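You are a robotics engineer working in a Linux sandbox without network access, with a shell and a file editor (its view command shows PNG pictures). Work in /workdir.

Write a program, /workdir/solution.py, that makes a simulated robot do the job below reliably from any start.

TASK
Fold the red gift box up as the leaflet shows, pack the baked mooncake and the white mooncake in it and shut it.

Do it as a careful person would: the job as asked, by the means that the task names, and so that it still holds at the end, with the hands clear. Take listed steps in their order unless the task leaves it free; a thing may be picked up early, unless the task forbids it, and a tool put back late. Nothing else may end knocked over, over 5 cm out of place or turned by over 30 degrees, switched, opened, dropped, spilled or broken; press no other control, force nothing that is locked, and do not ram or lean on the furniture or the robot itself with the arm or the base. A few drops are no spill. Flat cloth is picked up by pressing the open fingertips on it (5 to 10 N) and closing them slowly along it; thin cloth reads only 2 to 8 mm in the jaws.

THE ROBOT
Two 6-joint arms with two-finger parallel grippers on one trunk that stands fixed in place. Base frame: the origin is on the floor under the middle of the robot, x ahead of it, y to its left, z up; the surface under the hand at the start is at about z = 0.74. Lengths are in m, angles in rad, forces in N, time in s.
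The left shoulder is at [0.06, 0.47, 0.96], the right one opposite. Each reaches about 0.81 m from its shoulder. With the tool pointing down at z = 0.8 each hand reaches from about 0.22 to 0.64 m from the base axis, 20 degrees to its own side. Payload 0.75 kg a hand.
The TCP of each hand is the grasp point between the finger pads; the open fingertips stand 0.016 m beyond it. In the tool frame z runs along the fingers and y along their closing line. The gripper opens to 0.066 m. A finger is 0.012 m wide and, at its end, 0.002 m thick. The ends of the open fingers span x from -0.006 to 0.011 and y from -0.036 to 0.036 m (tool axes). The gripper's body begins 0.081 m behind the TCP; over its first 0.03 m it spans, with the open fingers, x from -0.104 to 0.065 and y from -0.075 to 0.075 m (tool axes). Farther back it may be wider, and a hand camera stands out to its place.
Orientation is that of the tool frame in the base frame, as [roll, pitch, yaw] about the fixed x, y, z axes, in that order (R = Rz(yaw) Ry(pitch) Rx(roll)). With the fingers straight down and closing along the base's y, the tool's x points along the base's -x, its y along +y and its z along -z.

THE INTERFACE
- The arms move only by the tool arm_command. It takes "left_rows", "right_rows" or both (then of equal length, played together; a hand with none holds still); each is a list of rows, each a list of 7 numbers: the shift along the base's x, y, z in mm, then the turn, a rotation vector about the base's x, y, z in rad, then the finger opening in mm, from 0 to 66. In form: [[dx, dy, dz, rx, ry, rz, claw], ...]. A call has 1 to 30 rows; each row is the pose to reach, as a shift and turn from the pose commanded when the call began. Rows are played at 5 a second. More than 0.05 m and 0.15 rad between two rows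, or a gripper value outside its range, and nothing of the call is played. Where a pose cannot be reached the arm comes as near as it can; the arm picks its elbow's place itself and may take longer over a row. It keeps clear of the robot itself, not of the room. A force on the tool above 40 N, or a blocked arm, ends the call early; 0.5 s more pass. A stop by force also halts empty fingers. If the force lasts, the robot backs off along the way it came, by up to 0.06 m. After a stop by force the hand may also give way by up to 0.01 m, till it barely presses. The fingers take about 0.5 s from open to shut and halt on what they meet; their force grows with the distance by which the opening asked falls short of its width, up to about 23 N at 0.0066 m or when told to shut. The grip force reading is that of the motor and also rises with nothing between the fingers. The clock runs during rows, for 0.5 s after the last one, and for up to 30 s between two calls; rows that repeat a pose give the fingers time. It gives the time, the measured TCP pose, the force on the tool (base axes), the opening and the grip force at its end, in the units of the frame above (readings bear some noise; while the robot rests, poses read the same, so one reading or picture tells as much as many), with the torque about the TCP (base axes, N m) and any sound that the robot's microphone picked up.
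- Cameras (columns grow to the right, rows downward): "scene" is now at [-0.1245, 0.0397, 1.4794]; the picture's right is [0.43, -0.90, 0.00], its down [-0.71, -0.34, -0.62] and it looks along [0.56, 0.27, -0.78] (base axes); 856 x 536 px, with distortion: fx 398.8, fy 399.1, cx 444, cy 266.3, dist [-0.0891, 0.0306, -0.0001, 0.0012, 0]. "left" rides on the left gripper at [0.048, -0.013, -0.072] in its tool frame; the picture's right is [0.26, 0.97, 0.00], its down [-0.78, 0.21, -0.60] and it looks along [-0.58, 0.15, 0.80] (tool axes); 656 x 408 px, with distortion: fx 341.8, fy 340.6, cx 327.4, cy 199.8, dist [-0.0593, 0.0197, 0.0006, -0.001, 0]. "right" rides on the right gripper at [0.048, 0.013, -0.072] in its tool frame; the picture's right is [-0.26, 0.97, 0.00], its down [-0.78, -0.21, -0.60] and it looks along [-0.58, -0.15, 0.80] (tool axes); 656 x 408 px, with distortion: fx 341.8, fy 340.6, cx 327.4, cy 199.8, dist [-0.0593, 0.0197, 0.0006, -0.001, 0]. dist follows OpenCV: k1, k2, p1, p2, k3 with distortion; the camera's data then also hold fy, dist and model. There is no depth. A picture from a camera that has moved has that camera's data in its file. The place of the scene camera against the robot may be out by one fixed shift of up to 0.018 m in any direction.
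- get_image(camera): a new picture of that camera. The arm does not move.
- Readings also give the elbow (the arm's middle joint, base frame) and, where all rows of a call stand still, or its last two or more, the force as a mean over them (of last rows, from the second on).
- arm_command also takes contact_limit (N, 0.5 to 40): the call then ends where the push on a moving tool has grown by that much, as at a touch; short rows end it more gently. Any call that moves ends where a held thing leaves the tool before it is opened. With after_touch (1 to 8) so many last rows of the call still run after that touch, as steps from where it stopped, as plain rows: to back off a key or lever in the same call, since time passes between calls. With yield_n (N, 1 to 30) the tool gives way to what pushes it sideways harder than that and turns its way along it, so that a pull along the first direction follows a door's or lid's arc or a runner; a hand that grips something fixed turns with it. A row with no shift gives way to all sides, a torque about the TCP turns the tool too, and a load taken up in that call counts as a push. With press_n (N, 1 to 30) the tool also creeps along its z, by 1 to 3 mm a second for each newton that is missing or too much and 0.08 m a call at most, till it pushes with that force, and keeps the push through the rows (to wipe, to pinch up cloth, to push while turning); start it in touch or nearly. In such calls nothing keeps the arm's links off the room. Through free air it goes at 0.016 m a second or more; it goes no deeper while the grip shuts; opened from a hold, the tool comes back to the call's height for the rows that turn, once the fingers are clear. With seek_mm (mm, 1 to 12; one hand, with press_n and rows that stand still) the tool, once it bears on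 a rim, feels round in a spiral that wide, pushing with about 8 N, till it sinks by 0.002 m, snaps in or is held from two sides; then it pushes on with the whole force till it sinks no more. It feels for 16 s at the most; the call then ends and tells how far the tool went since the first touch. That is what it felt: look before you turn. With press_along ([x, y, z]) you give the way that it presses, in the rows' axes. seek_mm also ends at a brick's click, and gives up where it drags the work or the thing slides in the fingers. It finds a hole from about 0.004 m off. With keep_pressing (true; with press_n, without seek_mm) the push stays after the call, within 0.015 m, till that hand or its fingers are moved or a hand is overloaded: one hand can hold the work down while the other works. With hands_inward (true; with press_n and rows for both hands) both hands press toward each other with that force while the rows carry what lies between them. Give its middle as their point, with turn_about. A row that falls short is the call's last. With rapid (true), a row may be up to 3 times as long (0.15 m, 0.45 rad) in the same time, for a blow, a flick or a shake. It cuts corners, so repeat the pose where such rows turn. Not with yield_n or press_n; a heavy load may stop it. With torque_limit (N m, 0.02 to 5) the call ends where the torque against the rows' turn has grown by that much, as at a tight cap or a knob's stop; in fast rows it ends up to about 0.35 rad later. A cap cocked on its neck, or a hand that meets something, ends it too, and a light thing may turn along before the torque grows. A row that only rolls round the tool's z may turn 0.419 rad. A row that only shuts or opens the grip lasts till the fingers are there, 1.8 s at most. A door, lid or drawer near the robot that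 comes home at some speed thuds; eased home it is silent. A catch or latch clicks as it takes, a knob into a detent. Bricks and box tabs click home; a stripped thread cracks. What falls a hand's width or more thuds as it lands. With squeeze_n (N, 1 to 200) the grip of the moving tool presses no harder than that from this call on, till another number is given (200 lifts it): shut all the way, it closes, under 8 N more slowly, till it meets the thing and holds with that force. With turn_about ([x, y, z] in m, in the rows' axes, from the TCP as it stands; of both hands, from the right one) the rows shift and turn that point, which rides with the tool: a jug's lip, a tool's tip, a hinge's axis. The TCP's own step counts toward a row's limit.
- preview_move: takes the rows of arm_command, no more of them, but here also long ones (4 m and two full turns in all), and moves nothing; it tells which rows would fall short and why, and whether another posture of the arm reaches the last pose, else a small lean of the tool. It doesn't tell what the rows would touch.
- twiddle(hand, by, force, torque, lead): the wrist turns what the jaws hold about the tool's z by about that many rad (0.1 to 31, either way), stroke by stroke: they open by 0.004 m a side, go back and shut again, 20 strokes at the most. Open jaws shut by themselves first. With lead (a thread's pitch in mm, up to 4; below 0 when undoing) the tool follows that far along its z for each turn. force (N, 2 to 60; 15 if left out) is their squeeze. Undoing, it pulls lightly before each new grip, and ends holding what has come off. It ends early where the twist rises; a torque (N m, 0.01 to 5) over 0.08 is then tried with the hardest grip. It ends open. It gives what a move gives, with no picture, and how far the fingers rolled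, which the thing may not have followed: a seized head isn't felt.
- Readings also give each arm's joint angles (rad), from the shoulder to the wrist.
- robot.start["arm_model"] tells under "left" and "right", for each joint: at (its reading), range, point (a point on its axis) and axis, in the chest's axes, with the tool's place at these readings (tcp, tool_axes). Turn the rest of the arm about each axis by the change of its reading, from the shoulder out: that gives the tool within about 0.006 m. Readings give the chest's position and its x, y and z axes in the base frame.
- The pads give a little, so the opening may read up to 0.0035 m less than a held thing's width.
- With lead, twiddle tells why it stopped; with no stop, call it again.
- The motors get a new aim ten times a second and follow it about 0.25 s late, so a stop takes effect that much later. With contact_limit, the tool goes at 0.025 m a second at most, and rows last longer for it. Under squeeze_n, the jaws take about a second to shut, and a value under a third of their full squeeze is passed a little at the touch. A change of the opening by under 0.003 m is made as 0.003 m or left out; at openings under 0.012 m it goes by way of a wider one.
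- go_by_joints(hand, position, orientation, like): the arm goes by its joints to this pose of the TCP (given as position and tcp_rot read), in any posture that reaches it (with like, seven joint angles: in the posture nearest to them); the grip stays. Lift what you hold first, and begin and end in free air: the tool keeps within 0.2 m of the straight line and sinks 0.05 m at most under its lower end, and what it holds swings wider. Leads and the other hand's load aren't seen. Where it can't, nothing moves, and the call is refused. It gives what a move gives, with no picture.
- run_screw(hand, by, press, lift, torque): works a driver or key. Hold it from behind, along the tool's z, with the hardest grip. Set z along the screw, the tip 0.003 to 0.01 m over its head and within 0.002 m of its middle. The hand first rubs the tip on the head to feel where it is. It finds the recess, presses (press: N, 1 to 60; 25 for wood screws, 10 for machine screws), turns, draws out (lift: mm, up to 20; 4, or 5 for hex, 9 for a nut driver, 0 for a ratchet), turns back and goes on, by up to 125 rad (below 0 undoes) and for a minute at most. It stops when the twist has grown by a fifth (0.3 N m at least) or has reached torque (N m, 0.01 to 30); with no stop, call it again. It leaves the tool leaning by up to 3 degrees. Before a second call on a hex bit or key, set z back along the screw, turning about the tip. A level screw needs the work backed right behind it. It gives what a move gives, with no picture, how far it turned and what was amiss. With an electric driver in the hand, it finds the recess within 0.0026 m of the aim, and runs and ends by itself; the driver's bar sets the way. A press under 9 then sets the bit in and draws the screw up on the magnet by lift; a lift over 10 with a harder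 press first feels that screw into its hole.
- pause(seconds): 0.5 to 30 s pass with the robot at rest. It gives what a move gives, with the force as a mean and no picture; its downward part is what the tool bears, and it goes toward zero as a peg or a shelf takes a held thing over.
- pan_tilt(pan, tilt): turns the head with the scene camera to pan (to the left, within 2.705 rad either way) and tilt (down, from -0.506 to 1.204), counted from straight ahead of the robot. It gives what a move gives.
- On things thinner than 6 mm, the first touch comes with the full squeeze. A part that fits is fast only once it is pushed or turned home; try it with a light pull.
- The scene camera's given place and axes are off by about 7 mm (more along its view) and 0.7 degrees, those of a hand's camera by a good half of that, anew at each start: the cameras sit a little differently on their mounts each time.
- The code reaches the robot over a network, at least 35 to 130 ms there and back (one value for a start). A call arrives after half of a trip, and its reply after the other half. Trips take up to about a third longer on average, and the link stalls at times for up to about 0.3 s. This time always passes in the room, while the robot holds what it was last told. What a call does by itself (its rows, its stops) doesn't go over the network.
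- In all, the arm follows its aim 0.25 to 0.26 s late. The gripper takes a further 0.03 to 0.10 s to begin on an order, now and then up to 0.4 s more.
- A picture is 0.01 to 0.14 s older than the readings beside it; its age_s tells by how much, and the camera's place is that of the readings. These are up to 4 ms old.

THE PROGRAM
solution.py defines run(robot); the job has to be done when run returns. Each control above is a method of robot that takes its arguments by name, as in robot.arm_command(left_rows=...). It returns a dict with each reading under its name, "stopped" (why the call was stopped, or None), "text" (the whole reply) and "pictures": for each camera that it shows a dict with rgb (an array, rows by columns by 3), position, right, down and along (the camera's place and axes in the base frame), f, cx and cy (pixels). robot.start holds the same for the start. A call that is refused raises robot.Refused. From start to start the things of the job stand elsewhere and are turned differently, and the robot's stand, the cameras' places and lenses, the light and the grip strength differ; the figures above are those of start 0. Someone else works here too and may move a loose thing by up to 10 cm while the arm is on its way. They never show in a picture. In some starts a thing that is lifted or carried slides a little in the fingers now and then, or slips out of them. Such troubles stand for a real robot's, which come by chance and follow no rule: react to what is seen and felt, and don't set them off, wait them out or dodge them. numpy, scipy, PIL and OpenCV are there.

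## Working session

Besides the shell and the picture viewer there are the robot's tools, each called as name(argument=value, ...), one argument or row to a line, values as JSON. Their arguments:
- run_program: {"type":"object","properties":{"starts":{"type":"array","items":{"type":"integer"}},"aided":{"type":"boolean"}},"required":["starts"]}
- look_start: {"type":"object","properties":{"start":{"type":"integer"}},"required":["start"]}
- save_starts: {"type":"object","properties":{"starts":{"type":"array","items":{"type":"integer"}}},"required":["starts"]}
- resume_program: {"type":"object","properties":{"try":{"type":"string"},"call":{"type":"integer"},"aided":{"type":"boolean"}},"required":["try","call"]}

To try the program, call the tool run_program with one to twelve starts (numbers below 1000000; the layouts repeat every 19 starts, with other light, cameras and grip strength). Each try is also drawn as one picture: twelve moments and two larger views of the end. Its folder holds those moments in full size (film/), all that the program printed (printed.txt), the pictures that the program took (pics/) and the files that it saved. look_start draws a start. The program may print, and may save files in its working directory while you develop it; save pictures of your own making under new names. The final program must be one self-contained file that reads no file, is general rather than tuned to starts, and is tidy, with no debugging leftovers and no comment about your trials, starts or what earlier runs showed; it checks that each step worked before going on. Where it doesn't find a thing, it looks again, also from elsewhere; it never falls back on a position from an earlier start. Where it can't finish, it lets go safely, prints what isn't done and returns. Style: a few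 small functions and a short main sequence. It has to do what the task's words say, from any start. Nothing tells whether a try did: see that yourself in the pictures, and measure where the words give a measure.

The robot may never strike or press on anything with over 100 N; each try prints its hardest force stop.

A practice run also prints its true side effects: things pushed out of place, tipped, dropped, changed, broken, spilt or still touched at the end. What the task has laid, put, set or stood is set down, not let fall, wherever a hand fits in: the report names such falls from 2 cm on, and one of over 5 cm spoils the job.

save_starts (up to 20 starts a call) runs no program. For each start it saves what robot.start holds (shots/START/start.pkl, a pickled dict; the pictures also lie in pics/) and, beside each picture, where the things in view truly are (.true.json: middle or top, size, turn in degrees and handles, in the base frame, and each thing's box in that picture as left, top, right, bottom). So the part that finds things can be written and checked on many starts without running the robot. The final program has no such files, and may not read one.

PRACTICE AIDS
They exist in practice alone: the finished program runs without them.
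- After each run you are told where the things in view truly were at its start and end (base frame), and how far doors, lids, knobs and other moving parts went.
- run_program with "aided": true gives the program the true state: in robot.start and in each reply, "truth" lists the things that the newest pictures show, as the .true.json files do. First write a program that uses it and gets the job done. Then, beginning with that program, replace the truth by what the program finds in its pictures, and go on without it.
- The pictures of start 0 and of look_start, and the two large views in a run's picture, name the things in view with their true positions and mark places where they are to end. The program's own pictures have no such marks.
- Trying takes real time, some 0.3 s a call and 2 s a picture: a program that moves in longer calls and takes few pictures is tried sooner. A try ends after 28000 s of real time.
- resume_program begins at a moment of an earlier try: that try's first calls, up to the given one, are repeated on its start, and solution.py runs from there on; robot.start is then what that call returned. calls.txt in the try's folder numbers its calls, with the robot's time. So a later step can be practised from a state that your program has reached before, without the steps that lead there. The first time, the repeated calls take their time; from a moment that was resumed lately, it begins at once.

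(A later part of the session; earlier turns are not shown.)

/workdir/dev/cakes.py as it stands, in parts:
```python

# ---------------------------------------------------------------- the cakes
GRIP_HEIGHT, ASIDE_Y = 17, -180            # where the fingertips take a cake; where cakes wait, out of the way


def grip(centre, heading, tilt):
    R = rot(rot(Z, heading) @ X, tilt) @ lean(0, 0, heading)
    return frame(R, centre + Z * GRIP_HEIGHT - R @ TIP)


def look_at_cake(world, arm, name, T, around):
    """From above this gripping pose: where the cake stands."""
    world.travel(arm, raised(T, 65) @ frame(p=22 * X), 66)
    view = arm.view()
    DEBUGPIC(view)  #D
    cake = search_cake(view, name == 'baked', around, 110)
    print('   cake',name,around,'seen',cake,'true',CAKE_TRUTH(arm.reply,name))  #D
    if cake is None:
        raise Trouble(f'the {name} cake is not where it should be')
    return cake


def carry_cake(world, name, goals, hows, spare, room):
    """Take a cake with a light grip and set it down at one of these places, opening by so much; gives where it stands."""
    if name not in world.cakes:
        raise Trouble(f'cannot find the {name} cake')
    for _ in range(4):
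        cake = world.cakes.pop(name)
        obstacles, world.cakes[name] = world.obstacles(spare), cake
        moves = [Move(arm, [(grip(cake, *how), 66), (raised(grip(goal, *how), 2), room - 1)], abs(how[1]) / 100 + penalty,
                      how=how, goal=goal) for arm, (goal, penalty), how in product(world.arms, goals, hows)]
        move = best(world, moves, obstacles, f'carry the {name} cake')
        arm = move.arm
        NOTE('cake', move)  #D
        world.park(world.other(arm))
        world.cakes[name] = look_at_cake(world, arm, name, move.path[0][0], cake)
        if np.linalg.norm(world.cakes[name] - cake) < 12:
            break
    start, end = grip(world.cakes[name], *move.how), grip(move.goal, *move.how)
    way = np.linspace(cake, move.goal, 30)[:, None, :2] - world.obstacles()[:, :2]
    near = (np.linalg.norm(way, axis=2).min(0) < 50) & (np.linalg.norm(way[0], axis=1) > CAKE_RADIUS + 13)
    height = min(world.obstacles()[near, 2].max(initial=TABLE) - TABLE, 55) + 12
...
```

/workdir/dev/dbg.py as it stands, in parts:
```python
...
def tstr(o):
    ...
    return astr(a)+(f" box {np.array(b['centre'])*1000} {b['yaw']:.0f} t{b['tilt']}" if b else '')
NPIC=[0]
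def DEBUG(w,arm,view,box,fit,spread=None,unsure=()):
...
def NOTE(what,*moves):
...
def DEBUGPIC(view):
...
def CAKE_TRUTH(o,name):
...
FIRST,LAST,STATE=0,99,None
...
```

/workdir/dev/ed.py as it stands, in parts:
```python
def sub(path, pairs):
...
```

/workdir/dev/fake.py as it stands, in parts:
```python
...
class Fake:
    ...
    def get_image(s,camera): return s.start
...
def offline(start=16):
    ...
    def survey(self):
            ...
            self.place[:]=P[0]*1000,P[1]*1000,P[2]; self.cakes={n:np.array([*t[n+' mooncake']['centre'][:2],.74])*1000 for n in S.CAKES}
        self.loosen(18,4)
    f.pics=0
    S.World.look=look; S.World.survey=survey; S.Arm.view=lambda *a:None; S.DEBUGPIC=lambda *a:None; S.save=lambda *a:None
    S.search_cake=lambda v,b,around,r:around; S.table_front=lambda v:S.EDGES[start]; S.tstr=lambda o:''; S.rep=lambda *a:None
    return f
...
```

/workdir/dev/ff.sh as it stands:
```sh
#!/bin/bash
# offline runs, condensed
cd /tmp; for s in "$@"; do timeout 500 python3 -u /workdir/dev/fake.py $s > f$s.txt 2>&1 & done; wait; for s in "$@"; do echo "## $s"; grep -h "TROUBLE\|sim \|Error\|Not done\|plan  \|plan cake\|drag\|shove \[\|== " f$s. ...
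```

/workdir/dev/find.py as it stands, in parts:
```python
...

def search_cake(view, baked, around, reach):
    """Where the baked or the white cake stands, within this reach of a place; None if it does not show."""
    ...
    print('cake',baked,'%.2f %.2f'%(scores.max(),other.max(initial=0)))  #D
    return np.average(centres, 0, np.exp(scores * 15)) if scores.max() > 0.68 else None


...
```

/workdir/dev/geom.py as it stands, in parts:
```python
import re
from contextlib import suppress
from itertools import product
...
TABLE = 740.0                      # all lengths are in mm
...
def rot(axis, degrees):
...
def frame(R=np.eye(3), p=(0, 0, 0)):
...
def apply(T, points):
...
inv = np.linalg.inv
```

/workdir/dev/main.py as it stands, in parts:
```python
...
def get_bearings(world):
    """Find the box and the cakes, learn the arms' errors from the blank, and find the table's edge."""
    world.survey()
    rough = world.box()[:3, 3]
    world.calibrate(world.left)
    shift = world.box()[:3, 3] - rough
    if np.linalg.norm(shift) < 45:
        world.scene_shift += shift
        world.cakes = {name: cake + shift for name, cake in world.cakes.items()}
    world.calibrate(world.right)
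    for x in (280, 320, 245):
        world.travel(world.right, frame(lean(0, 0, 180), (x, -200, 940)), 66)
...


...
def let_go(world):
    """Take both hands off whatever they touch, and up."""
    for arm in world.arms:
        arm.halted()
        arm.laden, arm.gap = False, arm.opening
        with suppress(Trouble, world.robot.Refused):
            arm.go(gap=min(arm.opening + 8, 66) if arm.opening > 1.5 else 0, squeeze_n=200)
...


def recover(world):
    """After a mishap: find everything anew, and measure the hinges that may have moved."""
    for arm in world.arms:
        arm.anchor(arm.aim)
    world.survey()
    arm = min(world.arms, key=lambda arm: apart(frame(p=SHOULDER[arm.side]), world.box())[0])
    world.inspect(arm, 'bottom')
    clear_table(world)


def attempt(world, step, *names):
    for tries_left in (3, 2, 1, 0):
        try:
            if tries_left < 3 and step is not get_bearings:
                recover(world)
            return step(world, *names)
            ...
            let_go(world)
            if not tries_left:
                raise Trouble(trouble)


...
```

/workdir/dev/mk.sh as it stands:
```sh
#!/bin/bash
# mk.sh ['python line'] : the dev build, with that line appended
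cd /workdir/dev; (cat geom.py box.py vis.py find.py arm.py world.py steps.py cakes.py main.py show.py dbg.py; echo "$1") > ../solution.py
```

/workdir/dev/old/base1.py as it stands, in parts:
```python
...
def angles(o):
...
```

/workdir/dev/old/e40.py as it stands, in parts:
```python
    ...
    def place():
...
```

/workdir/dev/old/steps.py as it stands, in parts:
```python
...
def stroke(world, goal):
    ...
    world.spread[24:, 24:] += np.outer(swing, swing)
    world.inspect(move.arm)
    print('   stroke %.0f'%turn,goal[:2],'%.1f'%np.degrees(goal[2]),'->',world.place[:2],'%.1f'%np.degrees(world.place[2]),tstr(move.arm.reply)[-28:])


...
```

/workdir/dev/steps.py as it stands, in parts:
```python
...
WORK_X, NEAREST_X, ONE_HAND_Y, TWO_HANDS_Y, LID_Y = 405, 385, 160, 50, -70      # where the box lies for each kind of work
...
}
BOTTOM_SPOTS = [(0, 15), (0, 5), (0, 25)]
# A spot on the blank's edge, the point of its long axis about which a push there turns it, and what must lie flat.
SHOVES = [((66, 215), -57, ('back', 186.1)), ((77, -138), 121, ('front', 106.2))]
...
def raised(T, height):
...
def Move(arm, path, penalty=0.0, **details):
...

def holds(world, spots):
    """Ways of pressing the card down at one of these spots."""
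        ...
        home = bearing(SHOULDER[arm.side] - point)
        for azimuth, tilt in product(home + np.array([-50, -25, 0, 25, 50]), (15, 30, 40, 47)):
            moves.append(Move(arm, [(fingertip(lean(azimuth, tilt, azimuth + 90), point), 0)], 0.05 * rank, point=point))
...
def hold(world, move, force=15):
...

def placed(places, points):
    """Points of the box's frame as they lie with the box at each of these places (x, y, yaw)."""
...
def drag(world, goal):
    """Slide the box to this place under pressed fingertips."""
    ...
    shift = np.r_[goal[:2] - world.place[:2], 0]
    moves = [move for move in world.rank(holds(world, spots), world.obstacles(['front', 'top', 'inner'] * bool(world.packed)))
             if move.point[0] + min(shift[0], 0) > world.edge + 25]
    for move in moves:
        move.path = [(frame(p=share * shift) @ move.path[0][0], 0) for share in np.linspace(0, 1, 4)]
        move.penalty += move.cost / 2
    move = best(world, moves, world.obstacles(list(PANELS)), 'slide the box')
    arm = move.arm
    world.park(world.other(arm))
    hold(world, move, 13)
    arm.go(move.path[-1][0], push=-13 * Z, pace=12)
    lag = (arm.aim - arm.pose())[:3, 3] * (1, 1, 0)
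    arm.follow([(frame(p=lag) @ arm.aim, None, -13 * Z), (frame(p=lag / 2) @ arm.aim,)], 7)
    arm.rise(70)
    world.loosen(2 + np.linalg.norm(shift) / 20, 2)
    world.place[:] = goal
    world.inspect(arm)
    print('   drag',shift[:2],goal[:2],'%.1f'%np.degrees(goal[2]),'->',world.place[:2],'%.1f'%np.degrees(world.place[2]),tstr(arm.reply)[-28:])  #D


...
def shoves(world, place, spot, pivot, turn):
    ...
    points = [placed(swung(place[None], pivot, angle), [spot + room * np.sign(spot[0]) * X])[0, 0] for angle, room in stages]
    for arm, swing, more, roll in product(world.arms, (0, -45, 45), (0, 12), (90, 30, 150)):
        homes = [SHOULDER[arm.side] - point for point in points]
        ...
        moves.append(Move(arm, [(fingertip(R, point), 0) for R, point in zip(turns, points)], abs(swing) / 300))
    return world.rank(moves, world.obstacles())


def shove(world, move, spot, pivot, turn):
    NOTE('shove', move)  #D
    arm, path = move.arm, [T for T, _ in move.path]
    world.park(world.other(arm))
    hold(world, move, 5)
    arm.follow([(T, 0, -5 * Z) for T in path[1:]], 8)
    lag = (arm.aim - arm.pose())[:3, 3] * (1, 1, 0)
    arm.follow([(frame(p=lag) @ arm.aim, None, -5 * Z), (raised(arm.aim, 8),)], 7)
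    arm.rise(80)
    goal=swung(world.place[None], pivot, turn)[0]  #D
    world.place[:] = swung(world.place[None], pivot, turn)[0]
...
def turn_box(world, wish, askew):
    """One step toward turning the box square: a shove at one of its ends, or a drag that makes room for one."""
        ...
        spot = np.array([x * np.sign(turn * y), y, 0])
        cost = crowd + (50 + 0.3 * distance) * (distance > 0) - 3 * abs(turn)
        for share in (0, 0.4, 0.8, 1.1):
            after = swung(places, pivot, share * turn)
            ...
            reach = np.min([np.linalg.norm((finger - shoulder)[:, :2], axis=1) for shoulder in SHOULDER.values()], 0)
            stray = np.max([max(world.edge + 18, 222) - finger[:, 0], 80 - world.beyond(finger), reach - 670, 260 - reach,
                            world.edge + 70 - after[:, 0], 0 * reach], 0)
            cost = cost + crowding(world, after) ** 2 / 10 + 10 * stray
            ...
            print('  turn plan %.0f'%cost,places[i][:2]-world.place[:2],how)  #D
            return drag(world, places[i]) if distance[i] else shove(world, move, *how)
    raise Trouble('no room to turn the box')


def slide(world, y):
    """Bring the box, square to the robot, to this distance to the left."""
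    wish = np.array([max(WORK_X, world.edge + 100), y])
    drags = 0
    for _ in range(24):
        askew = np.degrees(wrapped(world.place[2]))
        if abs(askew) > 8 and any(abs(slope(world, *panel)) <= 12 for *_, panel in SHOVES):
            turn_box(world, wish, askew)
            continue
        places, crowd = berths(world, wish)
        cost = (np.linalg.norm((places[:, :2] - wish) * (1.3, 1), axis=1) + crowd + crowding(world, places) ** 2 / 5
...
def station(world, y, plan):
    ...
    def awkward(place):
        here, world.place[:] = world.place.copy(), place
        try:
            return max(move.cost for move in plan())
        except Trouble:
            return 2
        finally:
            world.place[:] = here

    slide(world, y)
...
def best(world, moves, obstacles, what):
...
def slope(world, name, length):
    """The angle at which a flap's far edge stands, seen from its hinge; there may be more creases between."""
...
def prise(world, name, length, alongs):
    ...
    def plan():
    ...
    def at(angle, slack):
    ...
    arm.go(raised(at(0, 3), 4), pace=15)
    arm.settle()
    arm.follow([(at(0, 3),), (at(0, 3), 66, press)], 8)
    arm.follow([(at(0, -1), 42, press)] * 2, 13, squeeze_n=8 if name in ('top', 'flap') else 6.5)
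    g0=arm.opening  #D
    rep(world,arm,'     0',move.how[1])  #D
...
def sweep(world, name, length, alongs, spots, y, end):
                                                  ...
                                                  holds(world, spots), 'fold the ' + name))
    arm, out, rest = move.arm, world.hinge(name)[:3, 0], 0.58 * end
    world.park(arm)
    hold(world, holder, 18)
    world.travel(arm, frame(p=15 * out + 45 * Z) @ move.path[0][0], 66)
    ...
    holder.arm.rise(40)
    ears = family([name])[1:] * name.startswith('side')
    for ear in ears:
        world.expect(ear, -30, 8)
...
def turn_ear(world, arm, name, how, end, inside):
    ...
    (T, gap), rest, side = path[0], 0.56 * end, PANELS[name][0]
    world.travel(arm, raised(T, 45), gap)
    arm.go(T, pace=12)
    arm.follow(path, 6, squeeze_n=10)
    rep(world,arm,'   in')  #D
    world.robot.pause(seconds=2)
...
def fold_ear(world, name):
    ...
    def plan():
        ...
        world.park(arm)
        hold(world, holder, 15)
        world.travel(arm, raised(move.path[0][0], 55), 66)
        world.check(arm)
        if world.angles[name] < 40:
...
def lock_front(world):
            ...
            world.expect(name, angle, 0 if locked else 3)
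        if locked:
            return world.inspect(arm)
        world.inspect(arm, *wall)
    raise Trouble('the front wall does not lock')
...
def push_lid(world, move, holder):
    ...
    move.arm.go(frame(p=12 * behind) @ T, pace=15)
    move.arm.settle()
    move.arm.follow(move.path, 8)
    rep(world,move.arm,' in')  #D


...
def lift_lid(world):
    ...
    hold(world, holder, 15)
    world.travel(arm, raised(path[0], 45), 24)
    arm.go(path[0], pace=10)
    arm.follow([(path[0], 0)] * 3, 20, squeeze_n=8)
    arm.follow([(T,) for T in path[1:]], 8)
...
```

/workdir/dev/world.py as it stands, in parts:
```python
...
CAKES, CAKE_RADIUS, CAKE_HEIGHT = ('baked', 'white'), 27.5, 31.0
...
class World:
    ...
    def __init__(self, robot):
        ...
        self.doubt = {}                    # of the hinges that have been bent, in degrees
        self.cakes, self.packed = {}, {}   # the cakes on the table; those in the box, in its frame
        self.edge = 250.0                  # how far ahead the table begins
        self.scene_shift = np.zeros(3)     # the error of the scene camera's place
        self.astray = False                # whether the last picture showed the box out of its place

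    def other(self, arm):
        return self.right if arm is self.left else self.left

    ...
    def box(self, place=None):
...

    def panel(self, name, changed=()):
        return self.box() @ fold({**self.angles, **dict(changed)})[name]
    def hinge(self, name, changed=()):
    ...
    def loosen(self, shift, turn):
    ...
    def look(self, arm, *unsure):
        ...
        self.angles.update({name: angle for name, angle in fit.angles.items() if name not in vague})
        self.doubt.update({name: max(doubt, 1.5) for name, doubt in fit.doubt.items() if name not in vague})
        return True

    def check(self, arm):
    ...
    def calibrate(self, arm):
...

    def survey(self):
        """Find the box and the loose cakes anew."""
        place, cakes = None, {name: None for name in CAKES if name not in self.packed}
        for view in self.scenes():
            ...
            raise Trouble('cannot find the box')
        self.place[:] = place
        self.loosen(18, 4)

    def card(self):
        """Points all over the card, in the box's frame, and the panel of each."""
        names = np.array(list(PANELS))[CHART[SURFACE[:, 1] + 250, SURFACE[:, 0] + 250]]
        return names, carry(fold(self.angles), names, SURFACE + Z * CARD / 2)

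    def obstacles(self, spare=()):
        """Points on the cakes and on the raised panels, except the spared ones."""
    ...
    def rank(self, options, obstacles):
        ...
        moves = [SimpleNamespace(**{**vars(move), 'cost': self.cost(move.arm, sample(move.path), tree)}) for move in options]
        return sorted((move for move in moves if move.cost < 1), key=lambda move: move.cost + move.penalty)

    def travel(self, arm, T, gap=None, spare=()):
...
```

View /tmp/a.png

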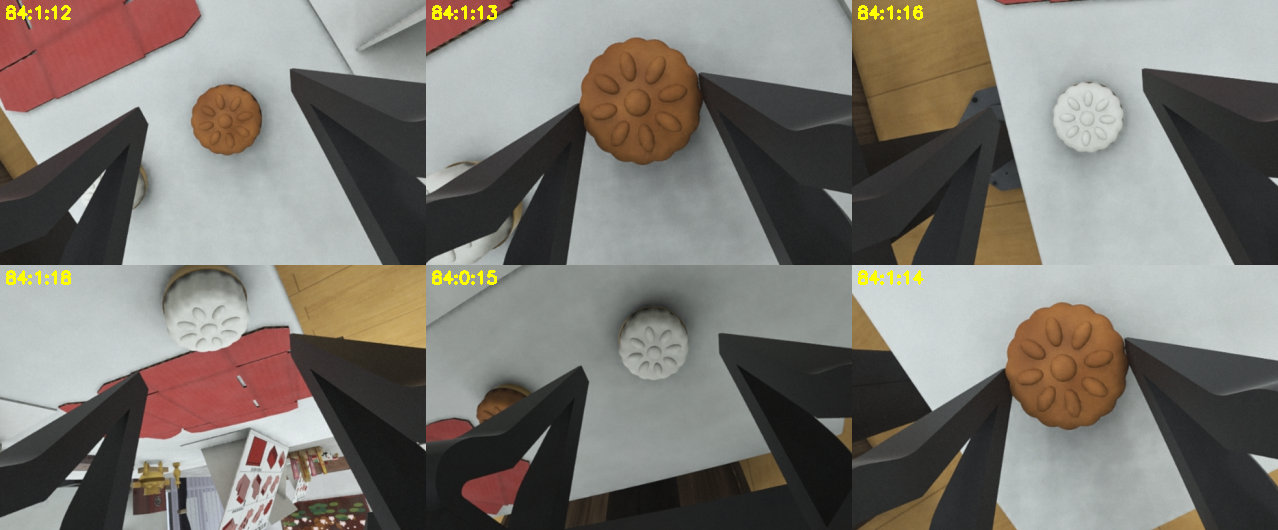

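```bash
cd /workdir/dev; cat ed.py; cat > /tmp/e1.py <<'E'
import sys; sys.path.insert(0,'/workdir/dev')
from ed import *
sub('geom.py',[("from contextlib import suppress","from contextlib import contextmanager, suppress")])
sub('world.py',[
("""        self.astray = False                # whether the last picture showed the box out of its place
""","""        self.astray = False                # whether the last picture showed the box out of its place
        self.mishaps = 0                   # in the step at hand; after them, other ways are tried
        self.dice = np.random.default_rng(0)
"""),
("""    def panel(self, name, changed=()):""","""    @contextmanager
    def supposing(self, place):
        here, self.place[:] = self.place.copy(), place
        try:
            yield
        finally:
            self.place[:] = here

    def panel(self, name, changed=()):"""),
("""    def survey(self):
        \"\"\"Find the box and the loose cakes anew.\"\"\"
""","""    def survey(self, measure):
        \"\"\"Find the box and the loose cakes anew with the scene camera; then measure the box with the nearer hand.\"\"\"
"""),
("""        self.place[:] = place
        self.loosen(18, 4)
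""","""        self.place[:] = place
        self.loosen(18, 4)
        rough = self.box()[:3, 3]
        measure(self.left if place[1] > 0 else self.right)
        shift = self.box()[:3, 3] - rough
        if np.linalg.norm(shift) < 70:
            self.scene_shift += shift
            self.cakes = {name: cake + shift for name, cake in self.cakes.items()}
"""),
("""        return sorted((move for move in moves if move.cost < 1), key=lambda move: move.cost + move.penalty)
""","""        for move in moves:
            move.penalty += 0.12 * max(self.mishaps - 1, 0) * self.dice.random()
        return sorted((move for move in moves if move.cost < 1), key=lambda move: move.cost + move.penalty)
"""),
])
sub('steps.py',[
("def holds(world, spots):","def holds(world, spots, tilts=(15, 30, 40, 47)):"),
("np.array([-50, -25, 0, 25, 50]), (15, 30, 40, 47)):","np.array([-50, -25, 0, 25, 50]), tilts):"),
("""def placed(places, points):""","""def skim(world, move, force, pace):
    \"\"\"Press the fingertips down, draw them along the move's path at the height where they touched, and lift them.\"\"\"
    arm = move.arm
    world.park(world.other(arm))
    hold(world, move, force)
    touch = (arm.pose() - arm.aim)[2, 3]
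    arm.follow([(raised(T, touch), 0, -force * Z) for T, _ in move.path[1:]], pace)
    lag = (arm.aim - arm.pose())[:3, 3] * (1, 1, 0)
    SKIM[:]=arm.side[0],'touch %.1f'%touch,'lag',lag[:2],'dz %.1f'%(arm.pose()-arm.aim)[2,3],'F',np.array(arm.reply[arm.side+'_wrist_force']).round(),'reach %.0f'%np.hypot(*(arm.aim[:3,3]-SHOULDER[arm.side])[:2])  #D
    arm.follow([(frame(p=lag) @ arm.aim, None, -force * Z), (frame(p=lag / 2) @ arm.aim,)], 7)
    arm.rise(75)


def placed(places, points):"""),
("""    moves = [move for move in world.rank(holds(world, spots), world.obstacles(['front', 'top', 'inner'] * bool(world.packed)))
""","""    moves = [move for move in world.rank(holds(world, spots, (0, 15, 30, 42)), world.obstacles(family(['front']) * bool(world.packed)))
"""),
("""    arm = move.arm
    world.park(world.other(arm))
    hold(world, move, 13)
    arm.go(move.path[-1][0], push=-13 * Z, pace=12)
    lag = (arm.aim - arm.pose())[:3, 3] * (1, 1, 0)
    arm.follow([(frame(p=lag) @ arm.aim, None, -13 * Z), (frame(p=lag / 2) @ arm.aim,)], 7)
    arm.rise(70)
    world.loosen(2 + np.linalg.norm(shift) / 20, 2)
    world.place[:] = goal
    world.inspect(arm)
    print('   drag',shift[:2],goal[:2],'%.1f'%np.degrees(goal[2]),'->',world.place[:2],'%.1f'%np.degrees(world.place[2]),tstr(arm.reply)[-28:])  #D
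""","""    skim(world, move, 13, 12)
    world.loosen(2 + np.linalg.norm(shift) / 12, 3)
    world.place[:] = goal
    world.inspect(move.arm)
    print('   drag',shift[:2].round(),'to',goal[:2].round(),'miss',(world.place-goal)[:2].round(),'yaw %.0f %.0f'%tuple(np.degrees([goal[2],world.place[2]])),*SKIM)  #D
"""),
("(0, -45, 45), (0, 12), (90, 30, 150)):","(0, -45, 45), (0, 12, -12), (90, 30, 150)):"),
("""    return world.rank(moves, world.obstacles())


def shove(""","""    with world.supposing(place):
        return world.rank(moves, world.obstacles([name for name in family(['lid']) if world.angles[name] < 25]))


def shove("""),
("""    arm, path = move.arm, [T for T, _ in move.path]
    world.park(world.other(arm))
    hold(world, move, 5)
    arm.follow([(T, 0, -5 * Z) for T in path[1:]], 8)
    lag = (arm.aim - arm.pose())[:3, 3] * (1, 1, 0)
    arm.follow([(frame(p=lag) @ arm.aim, None, -5 * Z), (raised(arm.aim, 8),)], 7)
    arm.rise(80)
""","""    skim(world, move, 4, 8)
"""),
("""    world.inspect(arm)
    print('   shove',spot,'%.0f'%turn,'lag',lag[:2],goal[:2],'%.1f'%np.degrees(goal[2]),'->',world.place[:2],'%.1f'%np.degrees(world.place[2]),tstr(arm.reply)[-28:])  #D
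""","""    world.inspect(move.arm)
    print('   shove',spot[:2],'%.0f'%turn,'to',goal[:2].round(),'miss',(world.place-goal)[:2].round(),'yaw %.0f %.0f'%tuple(np.degrees([goal[2],world.place[2]])),*SKIM)  #D
"""),
("""a shove at one of its ends, or a drag that makes room for one.\"\"\"""","""a shove at one end, or a drag that makes room for one; False if neither can be.\"\"\""""),
("reach - 670, 260 - reach,","reach - 670,\n                            (350 - reach) / 2,"),
("""(350 - reach) / 2,
                            world.edge + 70""","""(350 - reach) / 2, world.edge + 70"""),
("""        cost = crowd + (50 + 0.3 * distance) * (distance > 0) - 3 * abs(turn)
""","""        cost = crowd + (50 + 0.3 * distance) * (distance > 0) - 3 * abs(turn) + 60 * max(world.mishaps - 1, 0) * world.dice.random()
"""),
("""            return drag(world, places[i]) if distance[i] else shove(world, move, *how)
    raise Trouble('no room to turn the box')
""","""            drag(world, places[i]) if distance[i] else shove(world, move, *how)
            return True
    return False
"""),
("""    wish = np.array([max(WORK_X, world.edge + 100), y])
    drags = 0
    for _ in range(24):
        askew = np.degrees(wrapped(world.place[2]))
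        if abs(askew) > 8 and any(abs(slope(world, *panel)) <= 12 for *_, panel in SHOVES):
            turn_box(world, wish, askew)
            continue
""","""    wish = np.add((max(WORK_X, world.edge + 100), y), OTHER_PLACES[world.mishaps])
    drags, bearable = 0, 8
    for _ in range(30):
        askew = np.degrees(wrapped(world.place[2]))
        if abs(askew) > bearable and turn_box(world, wish, askew):
            continue
        bearable = 8 + 2 * drags
"""),
("""        here, world.place[:] = world.place.copy(), place
        try:
            return max(move.cost for move in plan())
        except Trouble:
            return 2
        finally:
            world.place[:] = here
""","""        with world.supposing(place), suppress(Trouble):
            return max(move.cost for move in plan())
        return 2
"""),
("""BOTTOM_SPOTS =""","""OTHER_PLACES = [(0, 0), (0, 0), (15, -25), (-10, 25), (25, 0), (0, -35)]        # added after so many mishaps
BOTTOM_SPOTS ="""),
])
open('cakes.py','w').write('''

# ---------------------------------------------------------------- the cakes
GRIP_HEIGHT, ASIDE_Y = 17, -180            # where the fingertips take a cake; where cakes wait, out of the way


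def grip(centre, heading, tilt):
    R = rot(rot(Z, heading) @ X, tilt) @ lean(0, 0, heading)
    return frame(R, centre + Z * GRIP_HEIGHT - R @ TIP)


def cake_views(world, arm, T, around):
    """Poses from which to look at a cake: first from behind this gripping pose, then from straight above."""
    yield raised(T, 15) @ frame(p=(25, 0, -50))
    turns = [lean(0, 0, heading) @ rot(Y, tilt) for heading in range(0, 360, 30) for tilt in (15, 30)]
    aside = apply(inv(arm.mount), (0, -30, 210))
    moves = [Move(arm, [(frame(R, around - R @ aside), 66)], (R @ inv(arm.mount)[:3, 2])[2]) for R in turns]
    for move in world.rank(moves, world.obstacles())[:6:2]:
        yield move.path[0][0]


def look_at_cake(world, arm, name, T, around):
    for pose in cake_views(world, arm, T, around):
        world.travel(arm, pose, 66)
        view = arm.view()
        DEBUGPIC(view)  #D
        cake = search_cake(view, name == 'baked', around, 120)
        print('   cake',name,NPIC,around,'seen',cake,'true',CAKE_TRUTH(arm.reply,name))  #D
        if cake is not None:
            return cake
    raise Trouble(f'the {name} cake is not where it should be')


def reach_for_cake(world, name, goals, hows, spare, room):
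    """Choose how to carry a cake to one of these places, and bring the open fingers to just over it."""
    for _ in range(6):
        cake = world.cakes.pop(name)
        obstacles, world.cakes[name] = world.obstacles(spare), cake
        moves = [Move(arm, [(grip(cake, *how), 66), (raised(grip(goal, *how), 2), room - 1)],
                      penalty + abs(how[1]) / 100 + max(how[1], 0) / 100, how=how, goal=goal)
                 for arm, (goal, penalty), how in product(world.arms, goals, hows)]
        move = best(world, moves, obstacles, f'carry the {name} cake')
        arm = move.arm
        NOTE('cake %s'%(move.how,), move)  #D
        world.park(world.other(arm))
        world.cakes[name] = seen = look_at_cake(world, arm, name, move.path[0][0], cake)
        if np.linalg.norm(seen - cake) > 12:
            continue
        world.travel(arm, raised(grip(seen, *move.how), 45), 66)
        arm.go(raised(arm.aim, -23), pace=12)
        arm.settle()
        view = arm.view()
        DEBUGPIC(view)  #D
        close = search_cake(view, name == 'baked', seen, 20, 0.5)
        print('   close',NPIC,None if close is None else close-seen)  #D
        if close is not None and np.linalg.norm(close - seen) < 8:
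            world.cakes[name] = close
            return move
        arm.rise(40)
    raise Trouble(f'the {name} cake does not show under the fingers')


def carry_cake(world, name, goals, hows, spare, room):
    """Take a cake with a light grip and set it down at one of these places, opening by so much; gives where it stands."""
    if name not in world.cakes:
        raise Trouble(f'cannot find the {name} cake')
    move = reach_for_cake(world, name, goals, hows, spare, room)
    arm, cake = move.arm, world.cakes.pop(name)
    start, end, obstacles = grip(cake, *move.how), grip(move.goal, *move.how), world.obstacles()
    near = np.linalg.norm(np.linspace(cake, move.goal, 30)[:, None, :2] - obstacles[:, :2], axis=2).min(0) < 42
    height = min(obstacles[near, 2].max(initial=TABLE) - TABLE, 55) + 12
    arm.follow([(raised(start, 18),), (start,)], 8)
    arm.follow([(start, 0)], 40, squeeze_n=4)
    arm.follow([(start, 0)] * 5, 40)
    print('   grip %.1f'%arm.opening,arm.reply[arm.side+'_gripper_force'],'height',height)  #D
    if not 45 < arm.opening < 58:
        raise Trouble(f'the {name} cake is not in the fingers')
    arm.laden = True
    arm.go(raised(start, height), pace=12)
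    arm.go(raised(end, height + TABLE - move.goal[2]), pace=15)
    arm.go(raised(end, 9), pace=12)
    arm.settle()
    DEBUGPIC(arm.view())  #D
    print('   grip %.1f'%arm.opening,arm.reply[arm.side+'_gripper_force'],'true',CAKE_TRUTH(arm.reply,name))  #D
    arm.go(end, pace=4)
    arm.laden = False
    arm.follow([(end, room)] * 4, 40, squeeze_n=200)
    arm.rise(55)
    return look_at_cake(world, arm, name, end, move.goal)


def clear_table(world):
    """Stand the cakes aside, so that the blank can be moved about; a far one is handed on from arm to arm."""
    hows = list(product(range(0, 360, 20), (0, 15, -15, 30, -30)))
    for name in sorted(set(CAKES) - set(world.packed), key=lambda name: world.cakes.get(name, Y)[1]) * 2:
        if world.cakes.get(name, Y)[1] > ASIDE_Y + 15:
            others = np.array([cake for other, cake in world.cakes.items() if other != name] + [(0, 0, 0)])
            card = apply(world.box(), world.card()[1])
            goals = [np.array([world.edge + x, y, TABLE]) for y in (ASIDE_Y, -20) for x in range(55, 246, 19)]
            goals = [(goal, abs(goal[0] - 390) / 800 + (goal[1] > ASIDE_Y)) for goal in goals
                     if np.linalg.norm((card - goal)[:, :2], axis=1).min() > 55 and np.linalg.norm(others - goal, axis=1).min() > 100]
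            world.cakes[name] = carry_cake(world, name, goals, hows, (), 62)


def pack_cake(world, name):
    slide(world, LID_Y)
    world.inspect(world.right)
    sides = [-np.sign(cake[0]) for cake in world.packed.values()] or (1, -1)
    hows = list(product(np.degrees(world.place[2]) + np.array([40, -40, 140, -140]), (0, 8, -8)))
    cake = carry_cake(world, name, [(apply(world.box(), (31 * s, 1.7, CARD)), 0) for s in sides], hows,
                      set(PANELS) - set(family(['lid'])), 59)
    x, y, _ = inside = apply(inv(world.box()), cake)
    print('   packed',inside,tstr(world.right.reply))  #D
    if abs(abs(x) - 35) > 15 or abs(y) > 20:
        world.cakes[name] = cake
        raise Trouble(f'the {name} cake is not in its place')
    world.packed[name] = inside
''')
sub('find.py',[("def search_cake(view, baked, around, reach):","def search_cake(view, baked, around, reach, least=0.68):"),("if scores.max() > 0.68","if scores.max() > least")])
sub('main.py',[
("""    world.survey()
    rough = world.box()[:3, 3]
    world.calibrate(world.left)
    shift = world.box()[:3, 3] - rough
    if np.linalg.norm(shift) < 45:
        world.scene_shift += shift
        world.cakes = {name: cake + shift for name, cake in world.cakes.items()}
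    world.calibrate(world.right)
""","""    world.survey(world.calibrate)
    world.calibrate(world.right)
"""),
("""def recover(world):
    \"\"\"After a mishap: find everything anew, and measure the hinges that may have moved.\"\"\"
    for arm in world.arms:
        arm.anchor(arm.aim)
    world.survey()
    arm = min(world.arms, key=lambda arm: apart(frame(p=SHOULDER[arm.side]), world.box())[0])
    world.inspect(arm, 'bottom')
    clear_table(world)
""","""def recover(world):
    \"\"\"After a mishap: find everything anew, and measure the hinges that may have moved.\"\"\"
    for arm in world.arms:
        arm.anchor(arm.aim)
    world.survey(lambda arm: world.inspect(arm, *world.handled or ['bottom']))
    clear_table(world)
"""),
("""    for tries_left in (3, 2, 1, 0):
        try:
            if tries_left < 3 and step is not get_bearings:
""","""    for world.mishaps in range(len(OTHER_PLACES)):
        try:
            if world.mishaps and step is not get_bearings:
"""),
("""            if not tries_left:
                raise Trouble(trouble)
""","""            reason = str(trouble)
    raise Trouble(reason)
"""),
("""    for arm in world.arms:
        if not first:  #D
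         arm.anchor(REST[arm.side])
""","""    for arm in world.arms:
        if first: continue  #D
        arm.anchor(REST[arm.side])
"""),
])
# hinges being handled
sub('world.py',[
("""        self.cakes, self.packed =""","""        self.handled = []                  # the hinges that a hand has been at since they were last measured
        self.cakes, self.packed ="""),
("""        self.doubt.update({name: max(doubt, 1.5) for name, doubt in fit.doubt.items() if name not in vague})
""","""        self.doubt.update({name: max(doubt, 1.5) for name, doubt in fit.doubt.items() if name not in vague})
        self.handled = self.handled * (not unsure)
"""),
])
sub('steps.py',[
("""    arm.settle()
    arm.follow([(at(0, 3),), (at(0, 3), 66, press)], 8)
""","""    arm.settle()
    world.handled = [name]
    arm.follow([(at(0, 3),), (at(0, 3), 66, press)], 8)
"""),
("""    arm.settle()
    arm.follow(path, 6, squeeze_n=200)
""","""    arm.settle()
    world.handled = [name, *ears]
    arm.follow(path, 6, squeeze_n=200)
"""),
("""    ears = family([name])[1:] * name.startswith('side')
""",""),
("""    arm, out, rest = move.arm, world.hinge(name)[:3, 0], 0.58 * end
""","""    arm, out, rest = move.arm, world.hinge(name)[:3, 0], 0.58 * end
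    ears = family([name])[1:] * name.startswith('side')
"""),
("""    world.travel(arm, raised(T, 45), gap)
    arm.go(T, pace=12)
""","""    world.travel(arm, raised(T, 45), gap)
    world.handled = [name]
    arm.go(T, pace=12)
"""),
("""        hold(world, holder, 15)
        if world.angles['front'] < 75:""","""        hold(world, holder, 15)
        world.handled = wall
        if world.angles['front'] < 75:"""),
("""        if locked:
            return world.inspect(arm)""","""        if locked:
            world.handled = []
            return world.inspect(arm)"""),
("""    move.arm.settle()
    move.arm.follow(move.path, 8)
""","""    move.arm.settle()
    world.handled = ['back', 'lid']
    move.arm.follow(move.path, 8)
"""),
("""    world.travel(arm, raised(path[0], 45), 24)
""","""    world.travel(arm, raised(path[0], 45), 24)
    world.handled = ['back']
"""),
])
sub('dbg.py',[("NPIC=[0]","NPIC=[0]; SKIM=[]")])
sub('fake.py',[("def survey(self):","def survey(self,measure):"),("        self.loosen(18,4)\n","        self.loosen(18,4); measure(self.left)\n"),("lambda v,b,around,r:around","lambda v,b,around,r,l=0:around")])
sub('ff.sh',[("s/->.*//;","s/miss.*//;")])
E
python3 /tmp/e1.py && ./mk.sh && cd .. && python3 -c "
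import solution as S, numpy as np
m=np.array([-0.58,0.15,0.80])
for t in (-30,0,30): print(t,(S.grip(np.zeros(3),90,t)[:3,:3]@m).round(2), (S.lean(0,0,90)@S.rot(S.Y,t)@m).round(2))
" && dev/ff.sh 7 17
```

```text
def sub(path, pairs):
    s=open('/workdir/dev/'+path).read()
    for a,b in pairs:
        assert s.count(a)==1,(path,a,s.count(a))
        s=s.replace(a,b)
    open('/workdir/dev/'+path,'w').write(s)
def cut(path,start,end,new):
    s=open('/workdir/dev/'+path).read(); i=s.index(start); j=s.index(end,i) if end else len(s)
    open('/workdir/dev/'+path,'w').write(s[:i]+new+s[j:])
-30 [ 0.9  0.1 -0.4] [ 0.9  0.1 -0.4]
0 [ 0.6  0.1 -0.8] [ 0.6  0.1 -0.8]
30 [ 0.1  0.1 -1. ] [ 0.1  0.1 -1. ]
## 7
== 0;== 1; d to [504. 288.] ; s 35 to [507. 215.] ; d to [405. 204.] ; s 20 to [395. 221.] ; d to [405. 134.] ; s 35 to [376. 153.] ; d to [387. 120.] ; s 16 to [372. 122.] ; d to [405. 50.] ;== 2; d to [405. 160.] ;== 3; d to [405. 50.] ;== 4; d to [405. 160.] ; d to [405. 50.] ;== 5;== 6;== 7;== 8; d to [389. 106.] ; plan | l 0.27 | r 0.82;== 9; d to [405. 50.] ; plan | r 0.50 | l 0.81;== 10;== 11; d to [405. 160.] ;== 12;== 13;== 14; d to [405. -70.] ;== 15;== 16;== 17;== 18;== 19;== 20;sim 1045.1999999999994 calls 572 pics 109 cpu 89.84850430488586;
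## 17
== 0;== 1; d to [459. 218.] ; s -35 to [433. 241.] ; d to [360. 190.] ; s -20 to [375. 151.] ; d to [369. 204.] ; s -20 to [370. 162.] ; d to [369. 274.] ; s -35 to [336. 209.] ; d to [369. 274.] ; s -20 to [335. 249.] ; d to [360. 288.] ; s -20 to [320. 276.] ; d to [405. 50.] ;== 2; d to [405. 160.] ;== 3; d to [405. 50.] ;== 4; d to [405. 160.] ; d to [405. 50.] ;== 5;== 6;== 7;== 8; d to [405. 22.] ;== 9; d to [405. 50.] ; plan | r 0.38 | l 0.82;== 10; plan | r 0.73 | l 0.83;== 11; d to [405. 160.] ;== 12;== 13;== 14; d to [405. -70.] ;== 15;== 16;== 17;== 18;== 19; plan cake (np.float64(45.88716722850212), 0) | r 0.81;== 20;sim 1123.5999999999985 calls 601 pics 121 cpu 95.90380716323853;
```

```bash
cd /workdir/dev; python3 -c "
from ed import *
sub('cakes.py',[('max(how[1], 0) / 100','max(-how[1], 0) / 100')])"; ./mk.sh "FIRST,STATE=16,'/workdir/runs/084_start0/w16.pkl'"; grep "^== 16" ../runs/084_start0/printed.txt; grep -n pause ../runs/084_start0/calls.txt | tail -3
```

```text
== 16 crease flap t=1496 cpu 179 wall 1498
709:709 1404.5 s pause
742:742 1486.1 s pause
748:748 1495.9 s pause
```

resume_program(
  try="084_start0",
  call=748,
  aided=true,
)

```text
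start 0: the program crashed; ended at 1496 s after 0 calls; force stops 0; side effects: none; picture: runs/085_start0/film.png
truly, at the start (base frame, m): red gift box middle [0.414, 0.255, 0.741], turned 141.0 degrees; baked mooncake middle [0.396, -0.024, 0.755], turned 17.0 degrees; red gift box inside top [0.413, 0.254, 0.743], turned 141.0 degrees; white mooncake middle [0.411, -0.13, 0.755], turned -55.0 degrees; red gift box right front ear middle [0.38, 0.383, 0.741], turned to -0.0 degrees (shut 90.0, open 0.0); red gift box inner wall middle [0.499, 0.36, 0.741], turned to -0.0 degrees (shut 90.0, open 0.0); red gift box wall top middle [0.481, 0.338, 0.741], turned to -0.0 degrees (shut 90.0, open 0.0); red gift box front wall middle [0.463, 0.316, 0.741], turned to -0.0 degrees (shut 90.0, open 0.0); red gift box right side middle [0.331, 0.322, 0.741], turned to -0.0 degrees (shut 90.0, open 0.0); red gift box lid flap middle [0.279, 0.086, 0.741], turned to -0.0 degrees (shut 90.0, open 0.0); gift box leaflet middle [0.592, 0.63, 0.873], turned -90.0 degrees; red gift box left lid wing middle [0.393, 0.078, 0.741], turned to 0.0 degrees (shut 90.0, open 0.0); red gift box lid middle [0.321, 0.139, 0.741], turned to -0.0 degrees (shut 90.0, open 0.0); red gift box left front ear middle [0.546, 0.249, 0.741], turned to -0.0 degrees (shut 90.0, open 0.0); red gift box right back ear middle [0.283, 0.262, 0.741], turned to 0.0 degrees (shut 90.0, open 0.0); red gift box back wall middle [0.366, 0.195, 0.741], turned to -0.0 degrees (shut 90.0, open 0.0)
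truly, at the end (base frame, m): red gift box middle [0.393, -0.077, 0.742], turned 9.0 degrees; baked mooncake middle [0.33, -0.186, 0.755], turned 17.0 degrees; red gift box inside top [0.393, -0.075, 0.743], turned 9.0 degrees; white mooncake middle [0.405, -0.184, 0.755], turned -55.0 degrees; red gift box lid flap middle [0.361, 0.136, 0.747], turned to 14.2 degrees (shut 90.0, open 0.0); red gift box lid middle [0.371, 0.07, 0.742], turned to 0.0 degrees (shut 90.0, open 0.0); red gift box right lid wing middle [0.444, 0.084, 0.759], turned to 99.5 degrees (shut 90.0, open 0.0); red gift box left lid wing middle [0.297, 0.061, 0.759], turned to 97.9 degrees (shut 90.0, open 0.0); red gift box back wall middle [0.382, -0.001, 0.742], turned to -0.0 degrees (shut 90.0, open 0.0); red gift box left back ear middle [0.334, -0.039, 0.767], turned to 92.0 degrees (shut 90.0, open 0.0); red gift box left side middle [0.313, -0.09, 0.767], turned to 90.5 degrees (shut 90.0, open 0.0); red gift box left front ear middle [0.349, -0.133, 0.767], turned to 89.6 degrees (shut 90.0, open 0.0); red gift box right side middle [0.474, -0.065, 0.767], turned to 90.6 degrees (shut 90.0, open 0.0); red gift box wall top middle [0.401, -0.125, 0.793], turned to 88.6 degrees (shut 90.0, open 0.0); red gift box inner wall middle [0.4, -0.121, 0.767], turned to 90.5 degrees (shut 90.0, open 0.0); red gift box front wall middle [0.401, -0.128, 0.767], turned to 89.4 degrees (shut 90.0, open 0.0)
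truly, parts that move: red gift box right front ear turns from 90 (shut) to 0 (open) degrees: -0 at the start, -76.9 to 166.7 on the way, 89.6 at the end; red gift box inner wall turns from 90 (shut) to 0 (open) degrees: -0 at the start, -1.6 to 109.3 on the way, 90.5 at the end; red gift box wall top turns from 90 (shut) to 0 (open) degrees: -0 at the start, -0 to 98.4 on the way, 88.6 at the end; red gift box front wall turns from 90 (shut) to 0 (open) degrees: -0 at the start, -0.7 to 90.6 on the way, 89.4 at the end; red gift box right side turns from 90 (shut) to 0 (open) degrees: -0 at the start, -0 to 160.5 on the way, 90.6 at the end; red gift box lid flap turns from 90 (shut) to 0 (open) degrees: -0 at the start, -0 to 38 on the way, 14.2 at the end; red gift box left lid wing turns from 90 (shut) to 0 (open) degrees: 0 at the start, 0 to 170.4 on the way, 97.9 at the end; red gift box lid turns from 90 (shut) to 0 (open) degrees: -0 at the start, -0.1 to 0.1 on the way, 0 at the end
Traceback (most recent call last):
  File "solution.py", line 1781, in run
    world = World(robot)
  File "solution.py", line 667, in __init__
    self.arms = self.left, self.right = Arm(robot, 'left'), Arm(robot, 'right')
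                                        ~~~^^^^^^^^^^^^^^^
  File "solution.py", line 517, in __init__
    self.lens = View(robot.start['pictures'][side])
                     ~~~~~~~~~~~~~~~~~~~~~~~^^^^^^
KeyError: 'left'
```

```bash
cd /workdir/dev; cat >> dbg.py <<'E'
_run=run
def run(robot):
    if STATE: robot.start['pictures']={s:robot.get_image(camera=s)['pictures'][s] for s in ('left','right')}
    _run(robot)
E
./mk.sh "FIRST,STATE=16,'/workdir/runs/084_start0/w16.pkl'"
```

```text
(no output)
```

resume_program(
  try="084_start0",
  call=748,
  aided=true,
)

```text
start 0: the program ran to its end; ended at 2415 s after 389 calls; force stops 0; side effects: none; picture: runs/086_start0/film.png
truly, at the start (base frame, m): red gift box middle [0.414, 0.255, 0.741], turned 141.0 degrees; baked mooncake middle [0.396, -0.024, 0.755], turned 17.0 degrees; red gift box inside top [0.413, 0.254, 0.743], turned 141.0 degrees; white mooncake middle [0.411, -0.13, 0.755], turned -55.0 degrees; red gift box right front ear middle [0.38, 0.383, 0.741], turned to -0.0 degrees (shut 90.0, open 0.0); red gift box inner wall middle [0.499, 0.36, 0.741], turned to -0.0 degrees (shut 90.0, open 0.0); red gift box wall top middle [0.481, 0.338, 0.741], turned to -0.0 degrees (shut 90.0, open 0.0); red gift box front wall middle [0.463, 0.316, 0.741], turned to -0.0 degrees (shut 90.0, open 0.0); red gift box right side middle [0.331, 0.322, 0.741], turned to -0.0 degrees (shut 90.0, open 0.0); red gift box lid flap middle [0.279, 0.086, 0.741], turned to -0.0 degrees (shut 90.0, open 0.0); gift box leaflet middle [0.592, 0.63, 0.873], turned -90.0 degrees; red gift box left lid wing middle [0.393, 0.078, 0.741], turned to 0.0 degrees (shut 90.0, open 0.0);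 red gift box lid middle [0.321, 0.139, 0.741], turned to -0.0 degrees (shut 90.0, open 0.0); red gift box left front ear middle [0.546, 0.249, 0.741], turned to -0.0 degrees (shut 90.0, open 0.0); red gift box right back ear middle [0.283, 0.262, 0.741], turned to 0.0 degrees (shut 90.0, open 0.0); red gift box back wall middle [0.366, 0.195, 0.741], turned to -0.0 degrees (shut 90.0, open 0.0)
truly, at the end (base frame, m): red gift box middle [0.387, -0.076, 0.741], turned -21.0 degrees; baked mooncake middle [0.36, -0.072, 0.758], turned 16.0 degrees; red gift box inside top [0.388, -0.074, 0.743], turned -21.0 degrees; white mooncake middle [0.415, -0.102, 0.758], turned -55.0 degrees; red gift box wall top middle [0.37, -0.121, 0.793], turned to 88.6 degrees (shut 90.0, open 0.0); red gift box right front ear middle [0.418, -0.139, 0.767], turned to 89.6 degrees (shut 90.0, open 0.0); red gift box front wall middle [0.368, -0.124, 0.767], turned to 89.4 degrees (shut 90.0, open 0.0); red gift box inner wall middle [0.371, -0.117, 0.768], turned to 90.6 degrees (shut 90.0, open 0.0); red gift box lid flap middle [0.418, 0.004, 0.883], turned to 56.8 degrees (shut 90.0, open 0.0); red gift box right side middle [0.463, -0.105, 0.767], turned to 90.5 degrees (shut 90.0, open 0.0); red gift box right lid wing middle [0.484, -0.03, 0.828], turned to 99.1 degrees (shut 90.0, open 0.0); red gift box right back ear middle [0.453, -0.051, 0.767], turned to 93.2 degrees (shut 90.0, open 0.0); red gift box lid middle [0.421, 0.013, 0.824], turned to 36.9 degrees (shut 90.0, open 0.0); red gift box left side middle [0.311, -0.046, 0.767], turned to 89.2 degrees (shut 90.0, open 0.0); altar set leaflet middle [0.597, -0.131, 0.873], turned 89.0 degrees; red gift box left back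 ear middle [0.354, -0.013, 0.767], turned to 92.9 degrees (shut 90.0, open 0.0)
truly, parts that move: red gift box right front ear turns from 90 (shut) to 0 (open) degrees: -0 at the start, -0 to 89.6 on the way, 89.6 at the end; red gift box inner wall turns from 90 (shut) to 0 (open) degrees: -0 at the start, -0 to 90.7 on the way, 90.6 at the end; red gift box wall top turns from 90 (shut) to 0 (open) degrees: -0 at the start, -0 to 88.6 on the way, 88.6 at the end; red gift box front wall turns from 90 (shut) to 0 (open) degrees: -0 at the start, -0 to 89.8 on the way, 89.4 at the end; red gift box right side turns from 90 (shut) to 0 (open) degrees: -0 at the start, -0 to 90.6 on the way, 90.5 at the end; red gift box lid flap turns from 90 (shut) to 0 (open) degrees: -0 at the start, -0 to 121.3 on the way, 56.8 at the end; red gift box left lid wing turns from 90 (shut) to 0 (open) degrees: 0 at the start, -5.6 to 97.9 on the way, 26.2 at the end; red gift box lid turns from 90 (shut) to 0 (open) degrees: -0 at the start, -1.4 to 82.8 on the way, 36.9 at the end
8 wing+=96 wing-=96
look 59 r n 190 share 0.56 mis 0.04 step [ 12.3 -30.2 -71.2] [ 0.3 -1.6  0.8] back=93 flap=84 lid=82 wing+=96 wing-=96
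TROUBLE shut_lid () cannot make out the box's back and lid | flap=57 lid=37 wing+=99 wing-=26 box [387. -76. 741.] -21 t0
search ['0.78 410 -5 160', '0.78 405 -5 -20']
survey (np.float64(410.0), np.float64(-5.0), np.float64(2.792526803190927)) {}
look 60 r n 234 share 0.47 mis 0.10 step [-12.7 -32.9 -29.2] [ 0.  -0.7  0.8] back=43 flap=84 lid=116 wing+=96 wing-=96
look 61 r n 324 share 0.58 mis 0.07 step [-62.9  11.3 -35.8] [-0.9 -1.1  0.9] back=150 flap=84 lid=23 wing+=95 wing-=96
look 62 r n 219 share 0.61 mis 0.09 step [ 45.4   0.3 -34.2] [ 1.  -1.1  1.3] back=78 flap=84 lid=88 wing+=96 wing-=96
look 63 r n 289 share 0.44 mis 0.05 step [ 11.7 -30.1 -71.5] [ 0.3 -1.7  0.7] back=93 flap=84 lid=148 wing+=96 wing-=96
TROUBLE shut_lid () cannot make out the box's back and lid | flap=57 lid=37 wing+=99 wing-=26 box [387. -76. 741.] -21 t0
search ['0.78 410 -5 160', '0.77 405 -5 -20']
survey (np.float64(410.0), np.float64(-5.0), np.float64(2.792526803190927)) {}
look 64 r n 303 share 0.48 mis 0.08 step [-33.3 -23.4 -22.1] [-0.2 -1.4  1.6] back=55 flap=84 lid=137 wing+=96 wing-=96
look 65 r n 167 share 0.47 mis 0.12 step [ 10.8 -38.5 -34.2] [ 0.1 -1.5  1.7] back=84 flap=84 lid=83 wing+=96 wing-=96
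look 66 r n 152 share 0.33 mis 0.09 step [-34.2  20.8  -9.6] [-0.7 -0.6  1. ] back=85 flap=84 lid=102 wing+=96 wing-=96
look 67 r n 233 share 0.42 mis 0.04 step [-24.2 -27.3 -64.4] [-0.  -1.9  0.8] back=104 flap=84 lid=126 wing+=96 wing-=96
TROUBLE shut_lid () cannot make out the box's back and lid | flap=57 lid=37 wing+=99 wing-=26 box [387. -76. 741.] -21 t0
search ['0.78 410 -5 160', '0.77 405 -5 -20']
survey (np.float64(410.0), np.float64(-5.0), np.float64(2.792526803190927)) {}
look 68 r n 177 share 0.49 mis 0.12 step [ 10.7 -38.6 -34.3] [ 0.1 -1.4  1.6] back=84 flap=84 lid=83 wing+=96 wing-=96
look 69 r n 178 share 0.35 mis 0.09 step [-41.1   6.1 -25.2] [-0.9 -1.2  1. ] back=86 flap=84 lid=108 wing+=96 wing-=96
look 70 r n 290 share 0.46 mis 0.09 step [-33.1 -21.8 -20.7] [-0.1 -1.3  1.5] back=66 flap=84 lid=136 wing+=96 wing-=96
look 71 r n 257 share 0.50 mis 0.09 step [ 47.1   4.9 -31.9] [ 1.  -1.2  1.4] back=78 flap=84 lid=108 wing+=96 wing-=96
TROUBLE shut_lid () cannot make out the box's back and lid | flap=57 lid=37 wing+=99 wing-=26 box [387. -76. 741.] -21 t0
Not done (cannot make out the box's back and lid): shut_lid
```

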